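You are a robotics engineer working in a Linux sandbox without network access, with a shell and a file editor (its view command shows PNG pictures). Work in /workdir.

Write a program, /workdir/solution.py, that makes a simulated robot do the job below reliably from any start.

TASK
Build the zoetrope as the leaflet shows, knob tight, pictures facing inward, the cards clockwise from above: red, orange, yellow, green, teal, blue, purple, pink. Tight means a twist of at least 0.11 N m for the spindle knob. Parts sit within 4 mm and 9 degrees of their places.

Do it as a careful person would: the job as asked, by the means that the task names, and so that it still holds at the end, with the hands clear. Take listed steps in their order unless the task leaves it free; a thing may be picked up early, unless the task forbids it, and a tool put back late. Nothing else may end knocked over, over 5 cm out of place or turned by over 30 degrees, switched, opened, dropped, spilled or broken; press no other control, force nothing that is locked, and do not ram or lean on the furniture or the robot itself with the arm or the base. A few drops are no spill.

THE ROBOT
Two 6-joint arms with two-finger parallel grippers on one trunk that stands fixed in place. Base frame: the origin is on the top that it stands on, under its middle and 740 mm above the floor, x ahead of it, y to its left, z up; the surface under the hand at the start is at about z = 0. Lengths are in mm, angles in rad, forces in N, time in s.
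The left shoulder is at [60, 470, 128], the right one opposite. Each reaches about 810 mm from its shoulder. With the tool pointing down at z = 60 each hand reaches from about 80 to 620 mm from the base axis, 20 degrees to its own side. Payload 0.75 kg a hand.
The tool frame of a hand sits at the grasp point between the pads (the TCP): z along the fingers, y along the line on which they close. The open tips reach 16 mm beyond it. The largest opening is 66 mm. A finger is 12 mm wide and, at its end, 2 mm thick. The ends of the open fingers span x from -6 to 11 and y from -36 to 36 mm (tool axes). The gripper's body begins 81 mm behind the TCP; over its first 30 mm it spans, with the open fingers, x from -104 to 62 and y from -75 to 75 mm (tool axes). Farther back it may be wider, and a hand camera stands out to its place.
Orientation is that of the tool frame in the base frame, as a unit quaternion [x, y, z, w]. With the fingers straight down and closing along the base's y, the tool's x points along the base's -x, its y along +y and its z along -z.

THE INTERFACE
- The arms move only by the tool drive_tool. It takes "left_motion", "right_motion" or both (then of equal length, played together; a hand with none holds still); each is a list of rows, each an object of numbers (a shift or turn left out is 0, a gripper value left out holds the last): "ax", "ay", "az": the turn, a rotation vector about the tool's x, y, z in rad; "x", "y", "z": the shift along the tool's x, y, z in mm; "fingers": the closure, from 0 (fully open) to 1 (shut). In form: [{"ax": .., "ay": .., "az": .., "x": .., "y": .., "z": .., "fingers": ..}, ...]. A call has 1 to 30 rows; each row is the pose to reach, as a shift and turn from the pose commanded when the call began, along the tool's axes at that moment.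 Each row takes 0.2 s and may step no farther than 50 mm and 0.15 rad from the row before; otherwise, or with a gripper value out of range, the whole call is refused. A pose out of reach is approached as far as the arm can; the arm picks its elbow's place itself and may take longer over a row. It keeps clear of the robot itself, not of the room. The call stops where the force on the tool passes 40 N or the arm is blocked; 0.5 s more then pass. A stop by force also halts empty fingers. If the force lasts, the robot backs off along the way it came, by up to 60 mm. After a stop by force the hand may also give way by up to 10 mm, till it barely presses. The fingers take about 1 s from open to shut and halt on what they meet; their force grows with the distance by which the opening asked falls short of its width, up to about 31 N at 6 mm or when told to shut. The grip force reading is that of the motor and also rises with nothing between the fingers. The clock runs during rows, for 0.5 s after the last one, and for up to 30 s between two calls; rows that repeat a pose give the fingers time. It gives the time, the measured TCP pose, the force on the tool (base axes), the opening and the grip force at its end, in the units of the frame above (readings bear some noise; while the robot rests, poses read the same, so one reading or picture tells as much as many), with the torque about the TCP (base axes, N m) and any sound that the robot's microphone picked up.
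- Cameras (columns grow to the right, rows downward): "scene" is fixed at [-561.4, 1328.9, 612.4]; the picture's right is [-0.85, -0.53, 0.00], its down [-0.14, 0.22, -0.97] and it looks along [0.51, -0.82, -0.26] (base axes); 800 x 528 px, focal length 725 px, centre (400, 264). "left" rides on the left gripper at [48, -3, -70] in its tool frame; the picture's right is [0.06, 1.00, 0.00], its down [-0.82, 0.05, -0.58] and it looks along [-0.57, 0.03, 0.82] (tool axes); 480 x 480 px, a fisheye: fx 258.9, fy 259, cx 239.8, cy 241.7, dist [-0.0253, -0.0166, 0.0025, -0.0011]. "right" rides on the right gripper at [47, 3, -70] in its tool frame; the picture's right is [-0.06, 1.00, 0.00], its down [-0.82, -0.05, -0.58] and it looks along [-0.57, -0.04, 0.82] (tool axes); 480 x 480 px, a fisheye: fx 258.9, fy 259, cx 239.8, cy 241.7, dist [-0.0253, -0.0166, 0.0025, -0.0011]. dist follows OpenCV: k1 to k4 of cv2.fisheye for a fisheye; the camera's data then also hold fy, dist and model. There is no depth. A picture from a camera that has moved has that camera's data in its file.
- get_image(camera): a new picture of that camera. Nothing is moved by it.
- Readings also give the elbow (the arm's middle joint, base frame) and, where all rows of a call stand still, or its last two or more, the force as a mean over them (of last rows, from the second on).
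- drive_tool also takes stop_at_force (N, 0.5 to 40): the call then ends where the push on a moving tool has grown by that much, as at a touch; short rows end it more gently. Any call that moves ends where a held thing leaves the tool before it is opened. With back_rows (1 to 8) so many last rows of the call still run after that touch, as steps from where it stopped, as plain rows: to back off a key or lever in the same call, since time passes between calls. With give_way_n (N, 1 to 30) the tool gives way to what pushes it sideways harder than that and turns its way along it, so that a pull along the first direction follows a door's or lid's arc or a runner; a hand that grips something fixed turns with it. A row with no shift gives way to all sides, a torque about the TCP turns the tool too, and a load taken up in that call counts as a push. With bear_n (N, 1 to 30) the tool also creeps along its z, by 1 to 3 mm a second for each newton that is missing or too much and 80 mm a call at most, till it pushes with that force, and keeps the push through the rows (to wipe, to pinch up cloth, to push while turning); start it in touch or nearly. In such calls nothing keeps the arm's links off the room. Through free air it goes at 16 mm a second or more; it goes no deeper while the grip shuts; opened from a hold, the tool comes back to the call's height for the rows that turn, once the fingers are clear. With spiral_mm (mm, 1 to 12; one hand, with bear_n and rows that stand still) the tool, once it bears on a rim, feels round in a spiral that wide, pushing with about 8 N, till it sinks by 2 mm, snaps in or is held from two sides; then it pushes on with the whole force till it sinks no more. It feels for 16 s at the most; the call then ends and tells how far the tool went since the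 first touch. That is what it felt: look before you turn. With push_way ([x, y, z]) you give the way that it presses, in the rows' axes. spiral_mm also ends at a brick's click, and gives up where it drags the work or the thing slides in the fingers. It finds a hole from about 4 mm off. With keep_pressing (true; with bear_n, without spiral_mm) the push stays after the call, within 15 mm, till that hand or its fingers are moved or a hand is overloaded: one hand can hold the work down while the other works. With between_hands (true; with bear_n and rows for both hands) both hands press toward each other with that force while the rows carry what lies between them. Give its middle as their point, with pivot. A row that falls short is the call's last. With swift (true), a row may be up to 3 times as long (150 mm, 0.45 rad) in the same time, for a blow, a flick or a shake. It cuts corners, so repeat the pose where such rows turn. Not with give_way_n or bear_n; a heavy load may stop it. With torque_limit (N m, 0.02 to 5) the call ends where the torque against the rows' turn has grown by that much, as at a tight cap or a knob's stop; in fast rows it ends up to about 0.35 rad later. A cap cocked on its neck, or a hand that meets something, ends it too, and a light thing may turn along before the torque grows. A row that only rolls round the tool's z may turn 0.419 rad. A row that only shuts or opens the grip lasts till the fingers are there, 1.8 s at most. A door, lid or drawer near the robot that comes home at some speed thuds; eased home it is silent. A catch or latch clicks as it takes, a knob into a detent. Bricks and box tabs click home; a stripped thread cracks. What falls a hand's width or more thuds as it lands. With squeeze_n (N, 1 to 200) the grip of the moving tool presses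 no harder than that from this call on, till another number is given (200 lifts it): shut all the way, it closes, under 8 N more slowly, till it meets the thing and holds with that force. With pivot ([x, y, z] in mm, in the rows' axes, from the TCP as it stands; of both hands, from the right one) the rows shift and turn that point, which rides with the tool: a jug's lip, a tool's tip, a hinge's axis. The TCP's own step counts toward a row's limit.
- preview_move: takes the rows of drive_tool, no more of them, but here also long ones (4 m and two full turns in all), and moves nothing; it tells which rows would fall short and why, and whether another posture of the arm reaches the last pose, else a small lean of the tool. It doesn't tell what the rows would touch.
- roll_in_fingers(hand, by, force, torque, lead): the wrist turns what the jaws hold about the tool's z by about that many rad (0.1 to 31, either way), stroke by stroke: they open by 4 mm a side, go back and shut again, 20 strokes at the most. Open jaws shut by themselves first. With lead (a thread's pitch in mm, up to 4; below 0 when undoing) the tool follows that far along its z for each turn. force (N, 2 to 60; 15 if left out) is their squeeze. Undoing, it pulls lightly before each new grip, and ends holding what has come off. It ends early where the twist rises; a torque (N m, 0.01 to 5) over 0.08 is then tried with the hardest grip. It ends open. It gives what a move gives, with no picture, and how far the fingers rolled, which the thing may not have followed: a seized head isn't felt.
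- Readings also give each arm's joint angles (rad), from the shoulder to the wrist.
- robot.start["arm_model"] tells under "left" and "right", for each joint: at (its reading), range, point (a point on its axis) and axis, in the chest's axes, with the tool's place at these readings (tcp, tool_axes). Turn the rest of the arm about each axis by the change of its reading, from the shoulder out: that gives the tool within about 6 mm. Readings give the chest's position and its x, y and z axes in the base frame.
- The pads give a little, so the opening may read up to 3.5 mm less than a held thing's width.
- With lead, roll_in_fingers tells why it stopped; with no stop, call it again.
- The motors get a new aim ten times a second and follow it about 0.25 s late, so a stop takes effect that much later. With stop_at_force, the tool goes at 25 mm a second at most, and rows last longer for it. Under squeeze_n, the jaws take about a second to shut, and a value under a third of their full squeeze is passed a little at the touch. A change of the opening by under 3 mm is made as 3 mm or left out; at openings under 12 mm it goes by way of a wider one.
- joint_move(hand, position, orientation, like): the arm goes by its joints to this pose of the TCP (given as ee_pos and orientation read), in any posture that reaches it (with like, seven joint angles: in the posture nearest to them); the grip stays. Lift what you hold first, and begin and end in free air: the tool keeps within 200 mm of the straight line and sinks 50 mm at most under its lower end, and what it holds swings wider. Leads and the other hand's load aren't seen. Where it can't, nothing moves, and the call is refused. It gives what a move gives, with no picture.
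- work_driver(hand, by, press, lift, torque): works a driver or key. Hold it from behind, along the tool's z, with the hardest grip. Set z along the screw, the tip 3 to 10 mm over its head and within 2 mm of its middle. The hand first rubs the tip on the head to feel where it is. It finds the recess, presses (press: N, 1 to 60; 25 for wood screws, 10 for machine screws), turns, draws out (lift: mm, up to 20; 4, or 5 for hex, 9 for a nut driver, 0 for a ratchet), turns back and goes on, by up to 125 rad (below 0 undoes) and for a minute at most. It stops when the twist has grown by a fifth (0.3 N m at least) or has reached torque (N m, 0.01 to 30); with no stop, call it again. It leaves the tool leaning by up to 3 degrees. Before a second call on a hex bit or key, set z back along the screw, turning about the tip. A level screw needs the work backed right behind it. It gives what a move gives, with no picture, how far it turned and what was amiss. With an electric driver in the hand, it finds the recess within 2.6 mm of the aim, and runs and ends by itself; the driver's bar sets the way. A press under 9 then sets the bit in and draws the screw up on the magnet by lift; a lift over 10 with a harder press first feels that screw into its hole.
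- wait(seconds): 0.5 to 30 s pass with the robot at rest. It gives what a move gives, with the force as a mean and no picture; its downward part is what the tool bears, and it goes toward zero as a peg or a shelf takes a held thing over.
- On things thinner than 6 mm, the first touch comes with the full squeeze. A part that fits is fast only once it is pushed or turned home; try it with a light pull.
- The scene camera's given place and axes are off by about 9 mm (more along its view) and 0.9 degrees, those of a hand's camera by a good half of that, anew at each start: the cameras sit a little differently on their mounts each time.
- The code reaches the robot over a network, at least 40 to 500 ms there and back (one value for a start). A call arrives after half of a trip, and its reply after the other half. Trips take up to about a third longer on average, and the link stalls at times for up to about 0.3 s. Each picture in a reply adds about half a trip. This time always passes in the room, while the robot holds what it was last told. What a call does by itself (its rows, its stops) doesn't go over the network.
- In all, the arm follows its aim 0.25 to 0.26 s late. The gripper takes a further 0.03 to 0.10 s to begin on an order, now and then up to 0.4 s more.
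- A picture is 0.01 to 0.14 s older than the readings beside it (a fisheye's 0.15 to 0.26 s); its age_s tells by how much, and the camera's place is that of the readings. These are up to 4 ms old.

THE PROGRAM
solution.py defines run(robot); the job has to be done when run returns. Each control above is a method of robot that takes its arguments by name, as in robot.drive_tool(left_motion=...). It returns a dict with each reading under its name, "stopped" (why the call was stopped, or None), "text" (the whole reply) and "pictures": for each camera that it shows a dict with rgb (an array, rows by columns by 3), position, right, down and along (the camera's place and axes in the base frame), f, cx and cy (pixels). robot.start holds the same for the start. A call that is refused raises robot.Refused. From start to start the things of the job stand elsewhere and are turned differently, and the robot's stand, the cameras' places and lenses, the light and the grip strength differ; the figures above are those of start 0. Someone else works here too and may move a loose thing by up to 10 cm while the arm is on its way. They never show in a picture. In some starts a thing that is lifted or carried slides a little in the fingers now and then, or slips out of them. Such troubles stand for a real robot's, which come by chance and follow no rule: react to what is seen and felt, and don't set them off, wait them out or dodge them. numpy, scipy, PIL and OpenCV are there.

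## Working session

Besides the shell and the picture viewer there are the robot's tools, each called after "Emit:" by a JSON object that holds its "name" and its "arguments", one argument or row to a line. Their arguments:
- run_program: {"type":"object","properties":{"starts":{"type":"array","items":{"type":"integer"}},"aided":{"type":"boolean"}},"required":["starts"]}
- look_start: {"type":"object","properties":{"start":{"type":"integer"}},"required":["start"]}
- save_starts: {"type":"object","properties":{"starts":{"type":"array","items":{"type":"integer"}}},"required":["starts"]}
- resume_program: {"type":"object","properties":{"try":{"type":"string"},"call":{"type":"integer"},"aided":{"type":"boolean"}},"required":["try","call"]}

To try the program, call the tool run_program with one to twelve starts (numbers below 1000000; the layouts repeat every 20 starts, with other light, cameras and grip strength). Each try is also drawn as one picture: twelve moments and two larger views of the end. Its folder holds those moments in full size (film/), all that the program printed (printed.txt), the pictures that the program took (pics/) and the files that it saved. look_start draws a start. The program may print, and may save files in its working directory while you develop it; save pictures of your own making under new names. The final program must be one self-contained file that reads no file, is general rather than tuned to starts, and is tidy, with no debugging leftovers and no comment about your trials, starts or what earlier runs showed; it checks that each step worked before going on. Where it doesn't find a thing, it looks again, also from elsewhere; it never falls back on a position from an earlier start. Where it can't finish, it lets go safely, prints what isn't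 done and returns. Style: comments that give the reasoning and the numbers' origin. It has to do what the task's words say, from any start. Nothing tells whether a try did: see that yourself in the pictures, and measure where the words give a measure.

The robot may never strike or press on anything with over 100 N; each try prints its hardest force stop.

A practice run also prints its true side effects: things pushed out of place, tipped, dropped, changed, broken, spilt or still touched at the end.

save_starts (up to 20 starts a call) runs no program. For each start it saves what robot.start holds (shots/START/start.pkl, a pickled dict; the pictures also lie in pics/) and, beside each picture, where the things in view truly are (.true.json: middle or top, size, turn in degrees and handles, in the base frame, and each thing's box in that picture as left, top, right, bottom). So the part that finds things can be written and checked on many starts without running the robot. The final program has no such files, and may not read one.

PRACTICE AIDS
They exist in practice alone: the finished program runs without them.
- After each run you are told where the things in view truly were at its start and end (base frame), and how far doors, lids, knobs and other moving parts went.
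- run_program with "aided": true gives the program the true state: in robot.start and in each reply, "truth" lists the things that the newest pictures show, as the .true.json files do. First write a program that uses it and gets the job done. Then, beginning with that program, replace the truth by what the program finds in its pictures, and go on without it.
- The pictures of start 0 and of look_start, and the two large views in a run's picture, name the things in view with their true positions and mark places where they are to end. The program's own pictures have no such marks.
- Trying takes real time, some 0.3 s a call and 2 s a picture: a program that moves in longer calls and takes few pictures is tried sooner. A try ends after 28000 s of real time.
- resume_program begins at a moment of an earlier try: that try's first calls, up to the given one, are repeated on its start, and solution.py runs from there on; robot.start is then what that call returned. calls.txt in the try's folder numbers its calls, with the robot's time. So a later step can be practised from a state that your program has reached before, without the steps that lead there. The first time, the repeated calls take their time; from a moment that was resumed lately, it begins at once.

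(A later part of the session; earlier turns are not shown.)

```bash
cd /workdir && cat src/p0_head.py src/p1_view.py
```

```text
"""Builds the zoetrope in the leaflet's order: collar, turntable, knob, then the eight cards.

The arms are soft and their readings are some millimetres and degrees off, so nothing is aimed by
the readings alone. Every hand picture is located on the grid of the kit board. These fixes
calibrate the arm as the job goes on, and the fingers' outline tells where the camera sits on the
hand. All places are kept in the board frame: its origin lies on the table under the board's
middle, x runs across the board away from the robot, y along it to the left, z up.
Lengths are in mm and angles in rad unless a name says otherwise.
"""
import copy
from collections import namedtuple

import cv2
import numpy as np
from scipy import ndimage
from scipy.spatial.transform import Rotation

DEG = np.pi / 180
UP = np.array([0.0, 0.0, 1.0])

# The kit's sizes, measured in hand pictures that were laid flat by the grid.
BOARD_HALF = np.array([130.0, 340.0])
BOARD_TOP = 7.0
PITCH = 20.0                          # of the printed grid
GRID_PHASE = np.array([0.0, 10.0])    # 12 by 33 cells: a line in the middle across, a cell along
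STAND_HALF, STAND_TOP = 44.9, 25.0
STAND_EDGE = -2.2                     # the plate's edge is rounded, so its outline shows this far below its top
SHAFT_TOP, SPINDLE_TOP = 71.0, 83.0   # an 8 mm shaft that ends in 12 mm of M6 thread
DISC_R, DISC_H = 71.9, 7.8
SLOT_R, SLOT_HALF, SLOT_GAP = 62.05, 13.15, 1.63    # half the slot's length and half its width
CARD_HALF, CARD_H, CARD_THICK, TAB_H = 22.0, 80.0, 3.0, 8.0    # the tab is the part that goes in the slot
PANEL_HALF, BAND_H = 19.25, 15.5      # the white picture, and the band of colour above it
CARD_TOP, HOLDER_TOP = 89.0, 25.0     # as a card stands in its holder

# A round part's name, radius and height, the radius of its hole, and its middle's height once built in.
Round = namedtuple("Round", "name radius height hole home")
COLLAR = Round("collar", 12.0, 16.0, 4.33, STAND_TOP + 8.0)
HUB = Round("turntable", 15.0, 30.0, 4.3, STAND_TOP + 16.0 + 15.0)
KNOB = Round("knob", 13.3, 14.0, 3.1, SHAFT_TOP + 8.0)
BRASS_R = 4.6                         # the knob's threaded insert
DISC_LEVEL = DISC_H - HUB.height / 2    # the disc's top, from the hub's middle
DISC_TOP = HUB.home + DISC_LEVEL

# Tints are the logarithms of red and of blue over green, with the board as the white balance.
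BOARD_COLOUR = np.array([73.0, 96.0, 84.0])
BOARD, TABLE, GREY, WOOD = (-0.26, -0.13), (-0.15, 0.14), (0.03, -0.06), (0.19, -0.34)
CARDS = {"red": (1.24, -0.24), "orange": (0.71, -1.34), "yellow": (0.23, -1.75), "green": (-0.67, -0.93),
         "teal": (-1.32, -0.10), "blue": (-0.54, 0.61), "purple": (0.52, 0.77), "pink": (0.51, 0.15)}


class Trouble(Exception):
    """A step did not work."""


def rot(v):
    """The matrix of a rotation vector."""
    return cv2.Rodrigues(np.asarray(v, float))[0]


def rotvec(R):
    return Rotation.from_matrix(R).as_rotvec()


def about_z(angle):
    return rot(UP * angle)


def unit(v):
    return v / (np.linalg.norm(v, axis=-1, keepdims=True) + 1e-12)


def heading(angle):
    """Level unit vectors at these angles from the board's x."""
    angle = np.asarray(angle, float)
    return np.stack([np.cos(angle), np.sin(angle), 0 * angle], -1)


def wrap(angle, period=2 * np.pi):
    return (angle + period / 2) % period - period / 2


def at_height(p, z):
    return np.array([p[0], p[1], z], float)


def hand_down(yaw, lean=0.0):
    """Tool axes with the fingers down. The camera looks toward heading(yaw); a positive lean
    swings the fingertips that way too, about the line on which the fingers close."""
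    return about_z(yaw) @ np.diag([-1.0, 1.0, -1.0]) @ rot([0, -lean, 0])


def yaw_of(R):
    """The heading of a level part's x, from its axes."""
    return np.arctan2(R[1, 0], R[0, 0])


def tilt_of(R):
    return np.arccos(min(abs(R[2, 2]), 1))


def raised(pose, by):
    return pose[0] + by * UP, pose[1]


def compose(frame, pose):
    """A pose (place, axes) that is given in a frame, taken out of that frame."""
    return frame[0] + frame[1] @ pose[0], frame[1] @ pose[1]


def within(frame, pose):
    """A pose as seen in a frame."""
    return frame[1].T @ (pose[0] - frame[0]), frame[1].T @ pose[1]


def robust_step(J, e, scale, stiffness=0.0, offset=0.0):
    """One Gauss-Newton step that ignores residuals well beyond scale. stiffness pulls each
    parameter, which now lies at offset, back to zero."""
    w = 1 / (1 + (e / scale) ** 2) ** 2
    H = J.T @ (J * w[:, None]) + np.diag(stiffness * np.ones(J.shape[1]) + 1e-9)
    return -np.linalg.solve(H, J.T @ (w * e) + stiffness * offset), H


def jacobian(f, x, step=1e-4):
    f0 = f(x)
    return f0, np.stack([(f(x + d) - f0) / step for d in np.eye(len(x)) * step], -1)


# ---------------------------------------------------------------------------------------------
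# Pictures, and where they were taken from
# ---------------------------------------------------------------------------------------------

class View:
    """A fisheye picture with the camera's axes R and place p in some frame."""

    def __init__(self, picture, R, p, balance=1.0):
        self.R, self.p = R, p
        self.rgb = np.asarray(picture["rgb"], np.float32)
        self.soft = smooth(self.rgb, 0.7)
        self.focal = np.array([picture["f"], picture["fy"]], float)
        self.centre = np.array([picture["cx"], picture["cy"]], float)
        self.dist = np.array(picture["dist"], float)
        self.tool = None        # the hand's pose when the picture was taken
        self.located = False    # whether the grid confirmed the camera's pose
        self.hidden = np.zeros(self.rgb.shape[:2], bool)
        # A camera's cast shifts all tints by up to 0.11, and nothing else lies within 0.29 of the board's.
        # Where no board shows, the balance of the camera's last picture is kept.
        blurred = smooth(self.rgb, 1.5)
        for _ in range(2):
            self.board = patches(blurred * balance, BOARD, 0.15)
            if self.board.sum() > 2000:
                balance = BOARD_COLOUR / np.median(self.soft[self.board], 0)
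        self.balance, self.tint = balance, tint_of(self.soft * balance)
        self.table = patches(blurred * balance, TABLE, 0.12)

    def _bend(self, angle):
        a2, k = angle * angle, self.dist
        return angle * (1 + a2 * (k[0] + a2 * (k[1] + a2 * (k[2] + a2 * k[3]))))

    def pixels(self, points, pose=None):
        R, p = pose or (self.R, self.p)
        local = (np.asarray(points, float) - p) @ R
        radius = np.hypot(local[..., 0], local[..., 1]) + 1e-12
        angle = np.minimum(np.arctan2(radius, local[..., 2]), 1.45)
        return local[..., :2] * (self._bend(angle) / radius)[..., None] * self.focal + self.centre

    def own_rays(self, pixels):
        """Lines of sight in the camera's own axes."""
        m = (np.asarray(pixels, float) - self.centre) / self.focal
        radius = np.hypot(m[..., 0], m[..., 1]) + 1e-12
        table = np.linspace(0, 1.45, 600)
        angle = np.interp(radius, self._bend(table), table)
        return np.concatenate([m * (np.sin(angle) / radius)[..., None], np.cos(angle)[..., None]], -1)

    def rays(self, pixels):
        return self.own_rays(pixels) @ self.R.T

    def on_level(self, pixels, z):
        d = self.rays(pixels)
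        return self.p + d * ((z - self.p[2]) / np.minimum(d[..., 2], -1e-3))[..., None]

    def sees(self, points):
        """Whether these points lie inside the lens's circle and are not behind a finger."""
        px = self.pixels(points)
        inside = (np.linalg.norm(px - self.centre, axis=-1) < 262) & (np.abs(px - 239.5) < 237).all(-1)
        index = np.clip(px.round().astype(int), 0, 479)
        return inside & ~self.hidden[index[..., 1], index[..., 0]]

    def hide(self, corners):
        """Marks what lies behind this flat polygon as hidden."""
        t = np.linspace(0, 1, 8, endpoint=False)[:, None, None]
        outline = (corners + t * (np.roll(corners, -1, 0) - corners)).transpose(1, 0, 2).reshape(-1, 3)
        mask, px = self.hidden.astype(np.uint8), [self.pixels(outline).round().astype(np.int32)]
        self.hidden = cv2.polylines(cv2.fillPoly(mask, px, 1), px, True, 1, 9) > 0

    def from_hand(self):
        """The same view in the tool frame, for what the fingers hold."""
        view = copy.copy(self)
        view.p, view.R = within(self.tool, (self.p, self.R))
        return view

    def like(self, tint, spread=0.1):
        """For each pixel, from 0 to 1, how well it matches this tint."""
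        return 1 / (1 + (((self.tint - np.float32(tint)) ** 2).sum(2) / np.float32(spread ** 2)) ** 2)

    def at(self, image, points):
        return sample(image, self.pixels(points))


def sample(image, pixels):
    """The image between its pixels, at an array of (column, row)."""
    shape = pixels.shape[:-1]
    flat = pixels.reshape(-1, 2).astype(np.float32)
    padded = np.resize(flat, (-(-len(flat) // 512), 512, 2))    # remap wants a modest 2-D map
    out = cv2.remap(image, padded[..., 0], padded[..., 1], cv2.INTER_LINEAR, borderMode=cv2.BORDER_REPLICATE)
    return out.reshape(-1, *image.shape[2:])[:len(flat)].reshape(shape + image.shape[2:])


def smooth(image, sigma):
    return cv2.GaussianBlur(image, (0, 0), sigma)


def tint_of(rgb):
    """Colours are told by the ratios of their channels, which exposure and shadows leave alone."""
    return (np.log(rgb[..., ::2] + 1) - np.log(rgb[..., 1:2] + 1)).astype(np.float32)


def patches(rgb, tint, within):
    """The areas of this tint, without their borders and without what is too dark to have one."""
    mask = (np.linalg.norm(tint_of(rgb) - np.float32(tint), axis=2) < within) & (rgb[..., 1] > 25)
    return cv2.erode(mask.astype(np.uint8), np.ones((5, 5))) > 0


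def ridge_points(level, sigma, strength, allowed):
    """Middles of thin bright lines to a fraction of a pixel, and the directions across them."""
    gx, gy, gxx, gyy, gxy = (ndimage.gaussian_filter(level, sigma, order=order)
                             for order in ((0, 1), (1, 0), (0, 2), (2, 0), (1, 1)))
    root = np.hypot((gxx - gyy) / 2, gxy)
    across, along = (gxx + gyy) / 2 - root, (gxx + gyy) / 2 + root
    angle = 0.5 * np.arctan2(2 * gxy, gxx - gyy) + np.pi / 2
    nx, ny = np.cos(angle), np.sin(angle)
    t = -(gx * nx + gy * ny) / np.minimum(across, -1e-9)
    ok = allowed & (across < -strength) & (np.abs(along) < -0.4 * across) \
        & (np.abs(t * nx) <= 0.55) & (np.abs(t * ny) <= 0.55)
    rows, cols = np.nonzero(ok)
    normals = np.c_[nx[ok], ny[ok]]
    return np.c_[cols, rows] + t[ok, None] * normals, normals


def fit_grid(view):
    """Refines the view's rough pose on the board's grid, up to whole cells. Returns the axes, the
    place and their covariance (turn, then shift), or None where too little grid shows."""
    px, normal = ridge_points(np.log(view.rgb.mean(2) + 8), 1.2, 0.008, view.board)
    if len(px) < 200:
        return None
    ray, beside = view.own_rays(px), view.own_rays(px + normal)

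    # The plane through the lens and a grid line holds one of the board's axes: that levels the view.
    planes = unit(np.cross(ray, view.own_rays(px + normal[:, ::-1] * [-1, 1])))
    R = view.R
    for scale in (0.15, 0.1, 0.07, 0.05, 0.05):
        turned = planes @ R.T
        along = (np.abs(turned[:, 1]) < np.abs(turned[:, 0])).astype(int)
        e = turned[np.arange(len(px)), along]
        R = rot(robust_step(np.cross(turned, np.eye(3)[along]), e, scale, 3.0, rotvec(R @ view.R.T))[0]) @ R
    keep = (np.abs(e) < 0.2) & ((ray @ R.T)[:, 2] < -0.35)
    if keep.sum() < 200:
        return None
    ray, beside, axis = ray[keep], beside[keep], 1 - along[keep]
    each = np.arange(len(axis))

    # The level is good to a degree only, so the height and phase are first read in small patches.
    d = ray @ R.T
    flat, height = d[:, :2] / -d[:, 2:], view.p[2] - BOARD_TOP
    heights = height + np.arange(-25.0, 25.0)
    seeds = []
    for k in np.linspace(0, len(axis) - 1, 16).astype(int):
        reach = np.linalg.norm(flat - flat[k], axis=1) * height
        waves = np.stack([np.exp(2j * np.pi / PITCH * heights[:, None]
                                 * (flat[(reach < 45) & (axis == a), a] - flat[k, a])).sum(1) for a in (0, 1)], 1)
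        j = np.abs(waves).prod(1).argmax()
        place = GRID_PHASE - np.angle(waves[j]) * PITCH / (2 * np.pi) - heights[j] * flat[k]
        seeds.append((np.abs(waves[j]).prod(), at_height(place, heights[j] + BOARD_TOP), reach))
    seeds.sort(key=lambda seed: -seed[0])

    # From a patch the fit grows outward; its residuals are pixels from the nearest grid line.
    best, level = None, R
    for _, p, reach in [(0, view.p, seeds[0][2])] + seeds[:4]:
        R = view.R if best is None else level
        for radius, scale in ((45, 2), (45, 1), (65, 1), (90, 1), (130, 1), (190, 1), (280, 1), (900, 0.7),
                              (900, 0.5), (900, 0.5)):
            d, d2 = ray @ R.T, beside @ R.T
            t = (BOARD_TOP - p[2]) / d[:, 2]
            hit = p[axis] + d[each, axis] * t
            per_pixel = np.abs(p[axis] + d2[each, axis] * (BOARD_TOP - p[2]) / d2[:, 2] - hit) + 1e-6
            slope = np.eye(3)[axis]
            slope[:, 2] = -d[each, axis] / d[:, 2]
            J = np.c_[np.cross(d * t[:, None], slope), slope] / per_pixel[:, None]
            e = wrap(hit - GRID_PHASE[axis], PITCH) / per_pixel
            step, H = robust_step(J[reach < radius], e[reach < radius], scale, np.repeat([2e3, 0.01], 3))
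            R, p = rot(step[:3]) @ R, p + step[3:]
        share = (np.abs(e) < 0.7).mean()
        if best is None or share > best[0]:
            best = (share, R, p, H, min(((np.abs(e) < 0.7) & (axis == a)).sum() for a in (0, 1)))
        if share > 0.85:
            break
    share, R, p, H, fewest = best
    if share < 0.6 or fewest < 60:
        return None
    p = at_height(view.p[:2] + wrap(p[:2] - view.p[:2], PITCH), p[2])
    return R, p, np.linalg.inv(H)    # as if each point were a pixel off: neighbours err together


def settle_cell(view, expected, spread):
    """Moves the view by whole cells to where the board's outline fits the picture: no green
    outside it, no table inside it. Where no edge shows, the expected place decides, if it is known
    well enough. Returns whether one cell is clearly the best."""
    ground = []
    for mask in (view.board, view.table):
        rows, cols = np.nonzero(mask[::3, ::3])
        px = 3.0 * np.c_[cols, rows]
        ground.append(view.on_level(px[view.rays(px)[:, 2] < -0.45], BOARD_TOP)[:, :2])
    weight = np.linalg.inv(spread + np.eye(2) * 4)
    span = np.clip(np.round(4 * np.sqrt(np.diag(spread) + 4) / PITCH), 1, 12).astype(int)
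    costs = {}
    for i in range(-span[0], span[0] + 1):
        for j in range(-span[1], span[1] + 1):
            shift = PITCH * np.array([i, j])
            wrong = (np.abs(ground[0] + shift) > BOARD_HALF + 2).any(1).sum() \
                + (np.abs(ground[1] + shift) < BOARD_HALF - 3).all(1).sum()
            off = view.p[:2] + shift - expected[:2]
            costs[i, j] = wrong + 2 * off @ weight @ off
    best, second = sorted(costs, key=costs.get)[:2]
    view.p = view.p + at_height(PITCH * np.array(best), 0)
    return costs[second] - costs[best] > 25    # samples: a strip of one cell at the picture's rim has about 30


# The outline of the +y finger in the tool frame, with y counted from its inner face at the tip:
# the two corners of the tip, the far inner edge's root, and two points on the near outer edge.
# Triangulated from hand pictures at several openings.
FINGER = np.array([[6.86, -0.07, 15.55], [-1.51, -0.10, 15.55], [-26.45, 6.94, -52.41],
                   [7.87, 1.02, 17.66], [17.91, 23.0, -32.55]])
TIP = np.array([2.7, 0.0, 15.55])    # the middle between the fingertips


def finger_outline(view, mount, width):
    """Pixels along both fingers' outlines and the directions that lead out of the fingers."""
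    pixels, normals = [], []
    for side in (1, -1):
        corners = (FINGER + [0, width / 2, 0]) * [1, side, 1]
        for a, b, t, sign in ((0, 1, np.linspace(0.15, 0.85, 8), 1), (1, 2, np.linspace(0.04, 0.92, 24), 1),
                              (3, 4, np.linspace(0.06, 0.85, 16), -1)):
            points = corners[a] + t[:, None] * (corners[b] - corners[a])
            px = view.pixels(points, mount)
            along = unit(view.pixels(points + 0.001 * (corners[b] - corners[a]), mount) - px)
            pixels.append(px)
            normals.append(along[:, ::-1] * [-1, 1] * side * sign)
    return np.vstack(pixels), np.vstack(normals)


def finger_mask(view, mount, width):
    """The part of the picture that the fingers hide."""
    mask = np.zeros(view.rgb.shape[:2], np.uint8)
    for side in (1, -1):
        corners = (FINGER + [0, width / 2, 0]) * [1, side, 1]
        t = np.linspace(0, 1, 10)[:, None]
        edge = view.pixels(np.vstack([corners[4] + t * (corners[3] - corners[4]), corners[0],
                                      corners[1] + t * (corners[2] - corners[1])]), mount)
        rim = 240 + side * 260
        edge = np.vstack([[rim, edge[0, 1] + 10], edge, [edge[-1, 0], 500], [rim, 500]])
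        cv2.fillPoly(mask, [edge.round().astype(np.int32)], 1)
    return cv2.dilate(mask, np.ones((5, 5))) > 0


def strongest_edges(level, pixels, normals, reach):
    """Along each normal, the pixel where the level rises most steeply, and that rise."""
    t = np.arange(-reach - 1, reach + 1.01, 0.5)
    profile = sample(level, pixels[:, None] + t[:, None] * normals[:, None])
    rise = profile[:, 2:] - profile[:, :-2]
    k, each = rise[:, 1:-1].argmax(1) + 1, np.arange(len(pixels))
    a, b, c = rise[each, k - 1], rise[each, k], rise[each, k + 1]
    fine = np.clip(0.5 * (a - c) / np.minimum(a - 2 * b + c, -1e-6), -1, 1)
    return pixels + (t[k + 1] + 0.5 * fine)[:, None] * normals, np.where((b >= a) & (b >= c), b, 0)


def fit_mount(shots, nominal):
    """The camera's axes and place in the tool frame, from (view, opening) pairs of the empty hand.
    The stated mount is off by some 4 mm and 6 mrad on each axis."""
    def mount(x):
        return rot(x[3:] * 1e-3) @ nominal[0], nominal[1] + x[:3]

    levels = [smooth(view.rgb.mean(2), 0.8) for view, _ in shots]
    view, width = shots[0]
    root, sideways = np.sqrt(levels[0] + 4), np.arange(-11.0, 11.1)
    tries = []
    for dx in np.arange(-12, 12.1, 1.5):
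        for dz in np.arange(-14, 14.1, 2):
            px, normal = finger_outline(view, mount(np.array([dx, 0, dz, 0, 0, 0])), width)
            slope = finger_outline(view, mount(np.array([dx, 1, dz, 0, 0, 0])), width)[0] - px
            px = px + sideways[:, None, None] * slope
            contrast = np.clip(sample(root, px + 3 * normal) - sample(root, px - 3 * normal), -2, 2).sum(1)
            tries.append((contrast.max(), dx, sideways[contrast.argmax()], dz))
    x = np.array(max(tries)[1:] + (0, 0, 0))
    for reach in (8, 5, 3, 2, 2):
        seen = []
        for (view, width), level in zip(shots, levels):
            px, normal = finger_outline(view, mount(x), width)
            edge, rise = strongest_edges(level, px, normal, reach)
            seen.append((view, width, edge, normal, rise > 4))

        def residuals(y):    # in half pixels, the scatter of an edge point
            return np.hstack([2 * ((finger_outline(v, mount(y), w)[0] - edge) * normal).sum(1)[ok]
                              for v, w, edge, normal, ok in seen])

        for _ in range(3):
            e, J = jacobian(residuals, x)
            x = x + robust_step(J, e, 1.5 * reach, np.repeat([4.0, 6.0], 3) ** -2, x)[0]
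    if (np.abs(e) < 1.5).sum() < 50 * len(shots):
        raise Trouble("the fingers' outline is not found in the hand picture")
    return mount(x)
```

```bash
cd /workdir && cat src/p2_parts.py; cat devhook.py devrun.py sm.py
```

```text
# ---------------------------------------------------------------------------------------------
# The parts in the pictures
# ---------------------------------------------------------------------------------------------
# A part's edges are an array of rows (point, tangent, outward) in its own frame; outward leads off
# the face that the edge bounds. Its pose is (place, axes).

def ring(radius, z, count=36, outward=1):
    out = heading(np.arange(count) * 2 * np.pi / count)
    return np.stack([radius * out + z * UP, np.cross(UP, out), outward * out], 1)


def line(a, b, outward, count):
    a, b = np.array(a, float), np.array(b, float)
    return np.array([[a + t * (b - a), unit(b - a), outward] for t in (np.arange(count) + 0.5) / count])


def placed(edges, pose):
    edges = edges @ pose[1].T
    edges[:, 0] += pose[0]
    return edges


def first_edges(view, edges, reach):
    """Scans each edge from its face outward, reach pixels to either side, for the first clear change
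    of colour. Returns the pixels found, the directions scanned, and where there was any."""
    px = view.pixels(edges[:, 0])
    normal = unit(view.pixels(edges[:, 0] + 0.01 * edges[:, 1]) - px)[:, ::-1] * [-1, 1]
    normal *= np.sign(((view.pixels(edges[:, 0] + 0.01 * edges[:, 2]) - px) * normal).sum(1))[:, None]
    t = np.arange(-reach - 1, reach + 1.01, 0.5)
    scan = px[:, None] + t[:, None] * normal[:, None]
    profile = sum(sample(view.soft, scan + k * normal[:, None, ::-1] * [-1, 1]) for k in (-1, 0, 1)) / 3
    change = np.linalg.norm(profile[:, 2:] - profile[:, :-2], axis=2)
    a, b, c = change[:, :-2], change[:, 1:-1], change[:, 2:]
    peak = (b >= a) & (b > c) & (b > np.maximum(0.35 * change.max(1, keepdims=True), 4))
    k, each = peak.argmax(1), np.arange(len(px))
    a, b, c = a[each, k], b[each, k], c[each, k]
    offset = t[k + 2] + 0.25 * (a - c) / np.minimum(a - 2 * b + c, -1e-6)
    return px + offset[:, None] * normal, normal, peak.any(1)


def fit_part(views, edges, pose, shift, turn, reaches=(6, 4, 3, 2)):
    """Refines a part's pose, which may be off by shift along and by turn about each axis.
    Also returns how much of the edges in view fits, from 0 to 1."""
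    def moved(x):
        return pose[0] + x[:3], rot(x[3:]) @ pose[1]

    x, stiffness = np.zeros(6), np.maximum(np.r_[shift * np.ones(3), turn * np.ones(3)], 1e-5) ** -2
    for reach in reaches:
        seen, total, now = [], 0, placed(edges, moved(x))
        for view in views:
            px, normal, found = first_edges(view, now, reach)
            shown = view.sees(now[:, 0])
            seen.append((view, edges[found & shown, 0], px[found & shown], normal[found & shown]))
            total += shown.sum()

        def residuals(y):    # in pixels, since neighbouring edge points err together
            p, R = moved(y)
            return np.hstack([((v.pixels(p + own @ R.T) - px) * normal).sum(1) for v, own, px, normal in seen])

        for _ in range(3):
            e, J = jacobian(residuals, x)
            x = x + robust_step(J, e, reach / 2, stiffness, x)[0]
    # An edge fits within a pixel, or from close by within the 0.6 mm that the knob's flutes are deep.
    allowed = max(1, 0.6 * views[0].focal[0] / np.linalg.norm(views[0].p - pose[0]))
    return moved(x), np.exp(-(e / allowed) ** 2).sum() / max(total, 20)


def face_edges(part):
    """The top face of a round part, about the part's middle. Its side is left out: that mirrors the ground.
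    The knob's dark rim fades in the hand's shadow, so its brass ring counts for as much."""
    top = part.height / 2
    inner = ring(BRASS_R, top, 42, -1) if part is KNOB else ring(part.hole, top, 18, -1)
    return np.vstack([ring(part.radius, top, 42), inner])


def turntable_edges():
    """The turntable about its hub's middle: the disc's rim and slots, and the top of the hub."""
    z = DISC_LEVEL
    slot = np.vstack([line([SLOT_R + s * SLOT_GAP, -12, z], [SLOT_R + s * SLOT_GAP, 12, z], [-s, 0, 0], 5) for s in (1, -1)]
                     + [line([SLOT_R - 1, s * SLOT_HALF, z], [SLOT_R + 1, s * SLOT_HALF, z], [0, -s, 0], 2) for s in (1, -1)])
    return np.vstack([ring(DISC_R, z, 64)] + [slot @ about_z(k * np.pi / 4).T for k in range(8)])


def stand_edges():
    """The outline of the stand's plate, between the blocks of the nest that it sits in."""
    side = np.vstack([line([STAND_HALF, a, STAND_EDGE], [STAND_HALF, b, STAND_EDGE], [1, 0, 0], n)
                      for a, b, n in ((-42, -38, 2), (-10, 10, 8), (38, 42, 2))])
    return np.vstack([side @ about_z(k * np.pi / 2).T for k in range(4)])


def panel_edges():
    """A card's picture side, about the middle of the card's top; the picture faces along -x."""
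    x, low = -CARD_THICK / 2, HOLDER_TOP + 4 - CARD_TOP
    return np.vstack([line([x, -PANEL_HALF, -BAND_H], [x, PANEL_HALF, -BAND_H], UP, 10),
                      line([x, -CARD_HALF, 0], [x, CARD_HALF, 0], UP, 10)]
                     + [line([x, s * PANEL_HALF, -BAND_H], [x, s * PANEL_HALF, low], [0, s, 0], 8) for s in (1, -1)]
                     + [line([x, s * CARD_HALF, 0], [x, s * CARD_HALF, -BAND_H], [0, s, 0], 4) for s in (1, -1)])


# The searched ground in steps of 2 mm: the board and the table around it, up to the leaflet.
GROUND = np.stack(np.meshgrid(np.arange(-330.0, 190, 2), np.arange(-470.0, 470, 2), 0.0, indexing="ij"), -1)[:, :, 0]


def spots(views, z, inner, outer):
    """Places at height z where a patch is ringed by something else, with a score and the view, the
    best first. inner and outer are (function that scores a view's pixels, least radius, greatest radius)."""
    found = []
    for view in views:
        points = GROUND + z * UP
        shown = (view.sees(points) & (unit(points - view.p)[..., 2] < -0.5)).astype(np.float32)
        score = 1.0
        for scorer, least, greatest in (inner, outer):
            r = np.hypot(*np.mgrid[-greatest:greatest + 1:2, -greatest:greatest + 1:2])
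            kernel = ((r >= least) & (r <= greatest)).astype(np.float32)
            weight = np.maximum(cv2.filter2D(shown, -1, kernel), 0.75 * kernel.sum())
            score = score * cv2.filter2D(view.at(scorer(view), points) * shown, -1, kernel) / weight
        peaks = (score == ndimage.maximum_filter(score, 15)) & (score > 0.25)
        found += [(s, p, view) for s, p in zip(score[peaks], points[peaks])]
    return sorted(found, key=lambda spot: -spot[0])


def grey(view):
    return view.like(GREY, 0.16)


def wooden(view):
    return view.like(WOOD, 0.16)


def coloured(view, colour):
    return view.like(CARDS[colour], 0.12 + 0.2 * np.hypot(*CARDS[colour]))


def ground(view):
    return np.maximum(view.like(BOARD, 0.12), view.like(TABLE, 0.12))


def surface(place):
    """The height of what a loose part would stand on here."""
    return BOARD_TOP if (np.abs(place[:2]) < BOARD_HALF).all() else 0.0


def tipped(place):
    """The axes that a loose part may have here, other than upright: tipped outward over the board's edge."""
    outside = at_height(place[:2] - np.clip(place[:2], 10 - BOARD_HALF, BOARD_HALF - 10), 0)
    return [rot(np.cross(UP, unit(outside)) * angle * DEG) for angle in (25, 40) if 0 < np.linalg.norm(outside) < 35]


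def face_centre(view, part, place):
    """The middle of the part's top face near this place and at its height, and a score from 0 to 1.
    Brightness does not tell the parts apart, as the black knob may glint. The ring round the middle
    does: the collar's bore is darker than its face, the knob's brass is brighter."""
    steps = np.arange(-12, 12.1, 0.75)
    places = place + np.stack(np.meshgrid(steps, steps, 0.0), -1).reshape(-1, 3)
    red = np.log(view.soft[..., 0] + 10)
    sign, radius = (1, 3.8) if part is KNOB else (-1, 3.2)
    score = 0.0
    for axes in [np.eye(3)] + tipped(place):
        middle, face = (np.sort(sign * view.at(red, places[:, None] + ring(r, 0, 12)[:, 0] @ axes.T), 1) for r in (radius, 7.8))
        score = np.maximum(score, middle[:, :6].mean(1) - face[:, -3:].mean(1))
    best = places[score.argmax()]
    return best, min(score.max() / 0.2, 1) * view.sees(best)


def find_round(views, part):
    """Sightings of the loose collar or knob as (score, middle of its top face, view), the best first.
    Their height is a guess, so each is a line of sight rather than a place."""
    found = []
    for score, place, view in spots(views, 18.0, (grey, 6, 10), (ground, 20, 26))[:12]:
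        centre, match = face_centre(view, part, place)
        if score * match > 0.3:
            found.append((score * match, centre, view))
    return sorted(found, key=lambda sighting: -sighting[0])


def fit_round(sightings, part):
    """The part's pose from sightings of it, and how well it fits. It is taken to stand upright unless
    a tipped pose fits clearly better."""
    views, edges, (_, top, view) = [s[2] for s in sightings], face_edges(part), sightings[0]

    def fit(under, axes, shift, turn):
        middle = view.on_level(view.pixels(top), under + part.height) - axes[:, 2] * part.height / 2
        return fit_part(views, edges, (middle, axes), shift, turn, (4, 3, 2))

    level = fit(surface(view.on_level(view.pixels(top), 20.0)), np.eye(3), [3, 3, 0.3], 0)
    fits = [fit(BOARD_TOP / 2, axes, [3, 3, 1.5], [0.15, 0.15, 0]) for axes in tipped(top)]
    return max([level] + [f for f in fits if f[1] > level[1] + 0.12], key=lambda f: f[1])


def find_slots(view, table, filled=0):
    """The turntable's pose, turned by up to half a slot's pitch to where its empty slots show; the first few
    clockwise may be filled. A slot is a stripe that differs from the grey on both its sides, and that ends.
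    If none shows, the pose is kept."""
    turns = np.arange(-22.5, 22.5, 0.5) * DEG
    out = heading(turns[:, None, None] - np.arange(filled, 8)[:, None] * np.pi / 4)
    along = np.array([2, 6, 10, 12.2, 14.2, 16])
    along = np.r_[-along, along]
    stripes = [table[0] + ((SLOT_R + d) * out + along[:, None] * np.cross(UP, out) + DISC_LEVEL * UP) @ table[1].T
               for d in (0, -3.5, 3.5)]
    middle, inner, outer = (np.log(view.at(view.soft, points) + 10) for points in stripes)
    apart = np.linalg.norm([middle - inner, middle - outer, inner - outer], axis=-1)
    stripe = np.clip((apart[:2].min(0) - apart[2] / 2) / 0.25, 0, 1) * view.sees(stripes[0]) \
        * view.at(grey(view), np.array(stripes[1:])).min(0)
    score = (stripe @ np.where(np.abs(along) < SLOT_HALF, 1 / 8, -1 / 4)).sum(1)    # up to 1 for each slot
    return (table[0], table[1] @ about_z(turns[score.argmax()])) if score.max() > 0.45 else table


def best_step(view, image, poses, inside, outside):
    """Of these poses of a part, the one for which the image is highest at its points inside
    against its points outside, and that step."""
    places, axes = (np.array(a) for a in zip(*poses))
    inside, outside = (places[:, None] + points @ axes.transpose(0, 2, 1) for points in (inside, outside))
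    shown = view.sees(inside) & view.sees(outside)
    steps = ((view.at(image, inside) - view.at(image, outside)) * shown).sum(1) / np.maximum(shown.sum(1), shown.shape[1] / 3)
    return poses[steps.argmax()], steps.max()


def match_rim(view, poses):
    """Of these poses of the turntable, the one that is greyest inside the rim against outside."""
    return best_step(view, grey(view), poses, *(ring(DISC_R + d, DISC_LEVEL, 64)[:, 0] for d in (-2.5, 2.5)))[0]


def fit_turntable(view, middle):
    """The loose turntable's pose near this middle of its hub, and how well it fits."""
    steps = np.arange(-12.0, 12.1, 2)
    pose = match_rim(view, [(middle + [x, y, z], np.eye(3)) for x in steps for y in steps for z in (-4, 0, 4)])
    pose = fit_part([view], ring(DISC_R, DISC_LEVEL, 64), pose, 3, [0.02, 0.02, 0], (4, 3))[0]
    return fit_part([view], np.vstack([turntable_edges(), face_edges(HUB)]), find_slots(view, pose), 2, [0.03, 0.03, 0.1], (3, 2))


def find_part(views, part):
    """The pose of a loose round part in these views, or None."""
    if part is HUB:    # a wooden hub in a grey disc
        fits = [fit_turntable(view, view.on_level(view.pixels(place), 27.0) - 7 * UP)
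                for _, place, view in spots(views, 28.0, (wooden, 4, 12), (grey, 34, 54))[:3]]
    else:
        sightings = find_round(views, part)
        fits = [fit_round([s for s in sightings if np.linalg.norm(s[1] - first[1]) < 12][:3], part) for first in sightings[:3]]
    pose, match = max(fits, key=lambda fit: fit[1], default=(None, 0))
    return pose if match > 0.55 else None


def find_stand(views):
    """The pose of the top of the stand's plate, or None: a wooden square on the board."""
    for _, place, view in spots(views, STAND_TOP, (wooden, 0, 44), (lambda v: 1 - wooden(v), 66, 76))[:3]:
        pose, share = fit_part([view], stand_edges(), (place, np.eye(3)), [8, 8, 0], [0, 0, 0.05], (12, 8, 5, 3, 2))
        if share > 0.5:
            return pose
    return None


def card_front(view, colour, tops, axes):
    """How well the picture side of this card shows with its top at each of these places, from 0 to 1:
    a band of the card's colour over a white panel."""
    band = tops[:, None] + np.array([[-1.5, y, z] for y in (-19, -9, 0, 9, 19) for z in (-4, -12)]) @ axes.T
    panel = tops[:, None] + np.array([[-1.5, y, z] for y in (-15, 0, 15) for z in (-20, -24)]) @ axes.T
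    return (view.at(coloured(view, colour), band) * view.sees(band)).mean(1) * view.at(view.like(GREY, 0.2), panel).mean(1)


def find_card(views, colour):
    """The middle of the top of this card in its holder, or None. The holders are fixed on the board
    and show the pictures to the robot."""
    places = GROUND[(np.abs(GROUND[..., :2]) < BOARD_HALF).all(-1)] + CARD_TOP * UP
    fronts = []
    for view in views:
        near = places[(view.at(coloured(view, colour), places - 8 * UP) > 0.5) & (places[:, 0] > view.p[0] + 40)]
        if len(near):
            score = card_front(view, colour, near, np.eye(3))
            if score.max() > 0.4:
                fronts.append((score.max(), near[score.argmax()], view))
    if not fronts:
        return None
    place = max(fronts, key=lambda front: front[0])[1]
    views = [view for _, p, view in fronts if np.linalg.norm(p - place) < 10]
    pose, share = fit_part(views, panel_edges(), (place, np.eye(3)), [3, 3, 0], 0, (3, 2, 2))
    return pose[0] if share > 0.5 else None


def card_lean(view, colour, seat):
    """How far this card leans outward in this seat, or None if it does not show its picture side there.
    Even at a grazing angle a card scores a sixth; the colours behind an empty slot score under 0.04."""
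    mouth, leans = seat[0] - seat[1][:, 2] * (CARD_H - TAB_H), np.arange(-8, 8.1, 0.5) * DEG
    poses = [turned(seat, mouth, seat[1][:, 1] * lean) for lean in leans]
    scores = np.array([card_front(view, colour, top[None], axes)[0] for top, axes in poses])
    return np.average(leans, weights=np.maximum(scores - 0.7 * scores.max(), 0)) if scores.max() > 0.08 else None


def turned(pose, centre, turn):
    R = rot(turn)
    return centre + R @ (pose[0] - centre), R @ pose[1]


def near_edge(view, pose, across, heights):
    """Points on and beside the edge of a held card that faces the hand's camera, three over its thickness."""
    near = np.sign(within(pose, (view.p, view.R))[0][1])
    return np.stack(np.meshgrid(near * np.array(across, float), heights, [-0.7, 0, 0.7]), -1).reshape(-1, 3)[:, [2, 0, 1]]


def follow_slide(view, pose):
    """A held card's pose in the tool frame, from its last one. Its near edge shows as an even tan strip;
    where that meets the mottled top tells how far the card has slid. A neighbour's top in front of it
    is mottled too, but follows a coloured face."""
    heights = np.arange(-17, 7, 0.2)
    strip = pose[0] + near_edge(view, pose, [CARD_HALF], heights) @ pose[1].T
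    darkest = view.at(view.soft[..., 0], strip).reshape(-1, 3).min(1)
    tan = view.at(view.like(WOOD, 0.3), strip).reshape(-1, 3).mean(1)
    for k in range(25, len(heights)):
        before = slice(k - 25, k - 8)    # from 5 to 1.6 mm lower
        if darkest[k] < 0.75 * darkest[k - 15] < darkest[before].min() and tan[before].min() > 0.5:
            return pose[0] + (heights[k] - 0.3) * pose[1][:, 2], pose[1]
    return pose


def fit_held_card(view, pose, pinch):
    """Also follows how the card has pivoted between the pads, by the lower end of its edge."""
    view.hidden = np.zeros_like(view.hidden)    # the edge lies in front of the fingers
    tan = np.clip(view.tint[..., 0] - view.tint[..., 1], 0.05, 0.5)
    beside = np.array([0.3, 0.6, 1.2, 1.8])
    inside, outside = (near_edge(view, pose, CARD_HALF + s * beside, TAB_H - CARD_H) for s in (-1, 1))
    for _ in range(3):
        pose = follow_slide(view, pose)
        pivoted = [turned(pose, pinch, pose[1][:, 0] * angle) for angle in np.arange(-0.25, 0.25, 0.002)]
        best, step = best_step(view, tan, pivoted, inside, outside)
        pose = best if step > 0.12 else pose
    return pose


# ======== DEV ONLY ========
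import pickle, os, time, traceback, glob
np.set_printoptions(precision=1, suppress=True, linewidth=200)
class Spy:
    def __init__(s, robot): s.r = robot; s.start = robot.start; s.Refused = robot.Refused; s.n = 0; s.npic = 0; s.truth = {}; s.t = 0; s.eat(robot.start)
    def eat(s, r):
        for t in r.get('truth') or []: s.truth[t['name']] = t
        s.t = r.get('time_s', s.t)
    def __getattr__(s, name):
        if name.startswith('__') or name == 'r': raise AttributeError(name)
        def call(**k):
            r = getattr(s.r, name)(**k); s.n += 1; s.eat(r)
            if name == 'get_image': s.npic += 1
            extra = [l for l in r['text'].split('\n') if not l.startswith(('time_s', 'left_', 'right_', 'chest', 'left joints', 'right joints', 'taken'))]
            if (extra or r['stopped']) and name != 'preview_move': log('    [%d %s %.0fs]' % (s.n, name, s.t), r['stopped'] or '', ' | '.join(extra)[:400])
            return r
        return call
    def __getstate__(s): return dict(n=s.n, truth=s.truth, t=s.t, npic=s.npic, o=s.__dict__.get('o'))
    def __setstate__(s, d): s.__dict__.update(d)
VIEWS = []
_look = Arm.look
def _devlook(self):
    v = _look(self)
    fs = sorted(glob.glob('pics/*_%s.png' % self.hand), key=lambda f: int(os.path.basename(f).split('_')[0]))
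    v.id = len(VIEWS)
    VIEWS.append(dict(id=v.id, hand=self.hand, file=os.path.abspath(fs[-1]) if fs else None, R=v.R, p=v.p, tool=v.tool, located=v.located, mount=self.mount, width=self.width, n=self.robot.n, pred=self.pose(), q=self.q, truth=dict(self.robot.truth), tag=getattr(self, 'tag', '')))
    pickle.dump(VIEWS, open('views.pkl', 'wb'))
    return v
Arm.look = _devlook
def tilt(R): return np.degrees(np.r_[R[0, 2], R[1, 2], np.arctan2(-R[0, 1], R[1, 1])])
def checkpoint(obj, spy, name):
    def conv(o):
        if isinstance(o, (Arm, Calibration)) or type(o).__name__ in ('Job', 'Spy', 'Part', 'Card', 'Grip'):
            if id(o) in memo: return ('ref', memo[id(o)])
            memo[id(o)] = len(memo); k = memo[id(o)]
            d = o.__getstate__() if isinstance(o, Spy) else o.__dict__
            return ('obj', k, type(o).__name__, {a: conv(b) for a, b in d.items() if a != 'reply'})
        if isinstance(o, View): return ('val', None)
        if isinstance(o, Round): return ('round', o.name)
        if isinstance(o, dict): return ('items', [(conv(a), conv(b)) for a, b in o.items()])
        if isinstance(o, dict): return ('dict', {a: conv(b) for a, b in o.items()})
        if isinstance(o, list): return ('list', [conv(b) for b in o])
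        return ('val', o)
    memo = {}
    pickle.dump(conv(obj), open('ck_%s.pkl' % name, 'wb')); log('CHECKPOINT', name, 'call', spy.n, 't', spy.t)
def restore(path, robot):
    memo = {}
    def conv(t):
        if t[0] == 'ref': return memo[t[1]]
        if t[0] == 'obj':
            o = object.__new__(globals()[t[2]]); memo[t[1]] = o
            o.__dict__.update({a: conv(b) for a, b in t[3].items()})
            if t[2] == 'Spy': o.__dict__.update(r=robot, start=robot.start, Refused=robot.Refused)
            if t[2] == 'Arm': o.reply = robot.start
            return o
        if t[0] == 'round': return {p.name: p for p in (COLLAR, HUB, KNOB)}[t[1]]
        if t[0] == 'items': return {conv(a): conv(b) for a, b in t[1]}
        if t[0] == 'dict': return {a: conv(b) for a, b in t[1].items()}
        if t[0] == 'list': return [conv(b) for b in t[1]]
        return t[1]
    return conv(pickle.load(open(path, 'rb')))
import sys, functools
LOG = open('log.txt', 'a', buffering=1)
def log(*a): print(*a, file=LOG)
def fmt(x):
    if isinstance(x, Arm): return x.hand
    if isinstance(x, Round): return x.name
    if isinstance(x, View): return 'v%s' % getattr(x, 'id', '?')
    if isinstance(x, np.ndarray) and x.shape == (3, 3): return 'R' + str(tilt(x))
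    if isinstance(x, np.ndarray): return str(x) if x.size < 9 else 'arr'
    if isinstance(x, (tuple, list)): return '(' + ' '.join(fmt(a) for a in x[:4]) + ')'
    if isinstance(x, float): return '%.3f' % x
    if callable(x): return ''
    return str(x)
DEPTH = [0]; JOB = [None]
def trace(cls, name, pre=True, extra=None):
    f = getattr(cls, name)
    def g(self, *a, **k):
        sp = JOB[0].robot; ind = '  ' * DEPTH[0]; head = '%s%s %s' % (ind, name, ' '.join(fmt(x) for x in a))
        if pre: log(head, '[call %d t %.0f]' % (sp.n, sp.t))
        DEPTH[0] += 1
        try: r = f(self, *a, **k)
        except Trouble as e: log(ind + name, 'TROUBLE', e); raise
        finally: DEPTH[0] -= 1
        if r is not None or not pre or extra: log(head if not pre else ind + name, '->', fmt(r), extra(self, r, *a) if extra else '')
        return r
    setattr(cls, name, g)
def truth_of(name):
    sp = JOB[0].robot
    for n, t in sp.truth.items():
        if n.startswith(name + ' ') or n.endswith(' ' + name): return 'T:%s y%d t%d' % (np.array(t['centre']) - sp.o, t['yaw'], t['tilt'])
    return ''
def lname(a): return a.load if isinstance(a.load, str) else a.load.name if a.load else None
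for n in 'survey search pick set_down put_on_spindle mount screw_down work_down tighten turn_table pick_card insert_card add_card line_up see_ring recover straighten straighten_ring'.split():
    if hasattr(Job, n): trace(Job, n)
trace(Job, 'choose_grasp', False); trace(Job, 'sight', False, lambda j, r, v, p: truth_of(p.name)); trace(Job, 'close_on', False); trace(Job, 'twist', False)
trace(Job, 'height_on_spindle', False, lambda j, r, v, p: truth_of(p.name))
trace(Job, 'check_load', False, lambda j, r, a, v: '%s lean %.1f at %s %s' % (a.held[0], lean_for(a.held[1][:, 2]) / DEG, compose(v.tool, a.held)[0], truth_of(a.load.name)))
trace(Job, 'see_stand', False, lambda j, r, v, *a: '%s %s' % (np.round(j.stand[0][:2], 2).tolist(), '' if j.table is None else '%s %.1f %s' % (tilt(j.table[1]), j.table[0][2], truth_of('turntable'))))
trace(Job, 'look', False, lambda j, r, a: '%s %s%s %s w%.1f %s' % ('' if r.located else 'UNLOC', r.tool[0], tilt(r.tool[1]), 'PRED %s' % (r.tool[0] - a.pose()[0]) if np.abs(r.tool[0] - a.pose()[0]).max() > .7 else '', a.width, truth_of(lname(a)) if a.load else ''))
trace(Arm, 'grip', False); trace(Arm, 'roll', False); trace(Arm, 'passes', False); trace(Job, 'lower', False)
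_move = Arm.move
def _m(self, *g, **k):
    _move(self, *g, **k); log('  ' * DEPTH[0] + 'move', self.hand, fmt(g[-1]), k.get('stride', ''), 'err', self.pose()[0] - g[-1][0])
Arm.move = _m
_fs = follow_slide
def follow_slide(v, pose):
    r = _fs(v, pose)
    if np.linalg.norm(r[0] - pose[0]) > 2: log("  " * DEPTH[0] + "SLID", r[0] - pose[0])
    return r
_fhc = fit_held_card
def fit_held_card(v, pose, pinch):
    r = _fhc(v, pose, pinch); log('  ' * DEPTH[0] + 'held card', r[0], 'foot', r[0] - 80 * r[1][:, 2]); return r
_st = card_lean
def card_lean(v, c, pose):
    r = _st(v, c, pose)
    if r is None or abs(r) > 2 * DEG: log('  ring', c, None if r is None else round(r / DEG, 1), truth_of(c))
    return r
LAST = [False]; _steps = Job.steps
def _s(self):
    for name, step in _steps(self):
        if name not in self.done and not LAST[0]:
            if name == STOP: raise Trouble('dev stop')
            checkpoint(self, self.robot, name.split()[0]); log('KNOB', truth_of('knob'))
        yield name, step
Job.steps = _s
_work = Job.work
def _w(self):
    try: _work(self)
    finally: LAST[0] = True
Job.work = _w
_Job = Job; STOP = None; RESUME = None
_run = run
def run(robot):
    global Job
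    if RESUME: j = restore(RESUME, robot)
    else:
        sp = Spy(robot); sp.o = np.r_[sp.truth['zoetrope kit board']['centre'][:2], 0] if sp.truth else 0; j = _Job(sp)
    JOB[0] = j; _Job.__new__ = lambda cls, r=None: j; _Job.__init__ = lambda s, r: None
    try: _run(j.robot)
    except Exception: log(traceback.format_exc()); print(traceback.format_exc()[-600:])
    log('END', j.done, j.robot.n, j.robot.t, j.robot.npic)
REC = []; TAG = ['']
_send = Arm._send
def _rs(self, commands, opening=None, **k):
    q0, t0, c0 = self.q, self.robot.t, self.command
    r = _send(self, commands, opening, **k)
    st = traceback.extract_stack(limit=8); REC.append(dict(hand=self.hand, t0=t0, t=self.robot.t, q0=q0, q=self.q, c0=c0, c=np.array(commands), by=[f.name for f in st], stride=TAG[0], path=PATH[0], fr=self._friction(self.q), load=lname(self), stop=r))
    PATH[0] = None
    return r
Arm._send = _rs
PATH = [None]; _fol = Arm._follow
def _rf(self, path, *a, **k): PATH[0] = np.array(path); return _fol(self, path, *a, **k)
Arm._follow = _rf
_mv = Arm.move
def _rm(self, *g, **k):
    TAG[0] = k.get('stride', 28)
    try: return _mv(self, *g, **k)
    finally: TAG[0] = 0
Arm.move = _rm
_run2 = run
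def run(robot):
    try: _run2(robot)
    finally: pickle.dump(REC, open('rec.pkl', 'wb'))
_press = Arm.press
def _p(self, g, *a):
    _press(self, g, *a); log('  ' * DEPTH[0] + 'move', self.hand, fmt(g), '3.0', 'err', self.pose()[0] - g[0])
Arm.press = _p
import sys,re,glob,pickle,numpy as np
for d in sorted(glob.glob('runs/%s_*'%sys.argv[1]),key=lambda s:int(s.split('start')[1])):
    L=open(d+'/log.txt').read(); ls=L.split('\n')
    tr=[]
    for l in ls:
        if 'TROUBLE' in l:
            m=l.split('TROUBLE ')[1]
            if not tr or tr[-1][1]!=m or l.startswith(tr[-1][0]): tr.append((l.split('TROUBLE')[0],m))
    ev=re.findall(r'\[(\d+) drive_tool[^\]]*\] stopped in row \d+ \(\w+ hand\): (?!the torque)([^;]*)',L)
    tw=re.findall(r'twist +-> ([-\d.]+)',L); kn=re.findall(r'KNOB T:.* y(-?\d+)',L)
    end=[l for l in ls if l.startswith('END')]
    V=pickle.load(open(d+'/views.pkl','rb')); T=V[-1]['truth']; c=np.array(T['slotted turntable']['centre'])
    cards=' '.join('%.0f/%d'%(np.hypot(*(np.array(t['centre'])-c)[:2])-62,t['tilt']) for n,t in ((n,T.get(n+' picture card')) for n in 'red orange yellow green teal blue purple pink'.split()) if t and t['centre'][2]>70)
    print(d[5:], end[0].split(']')[-1] if end else 'running','| unloc',L.count('UNLOC'),'| ring no',len(re.findall(r'ring \w+ None',L)),'| tw',' '.join(t[1:4] for t in tw),'| knob',*kn[-8:][::7],'| cards',cards)
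    if tr or ev: print('    ',[m for _,m in tr],ev)
    snd=set(re.findall(r'(?:sound|heard|microphone)[^|\n]*',L))
    if snd: print('    ',snd)
```

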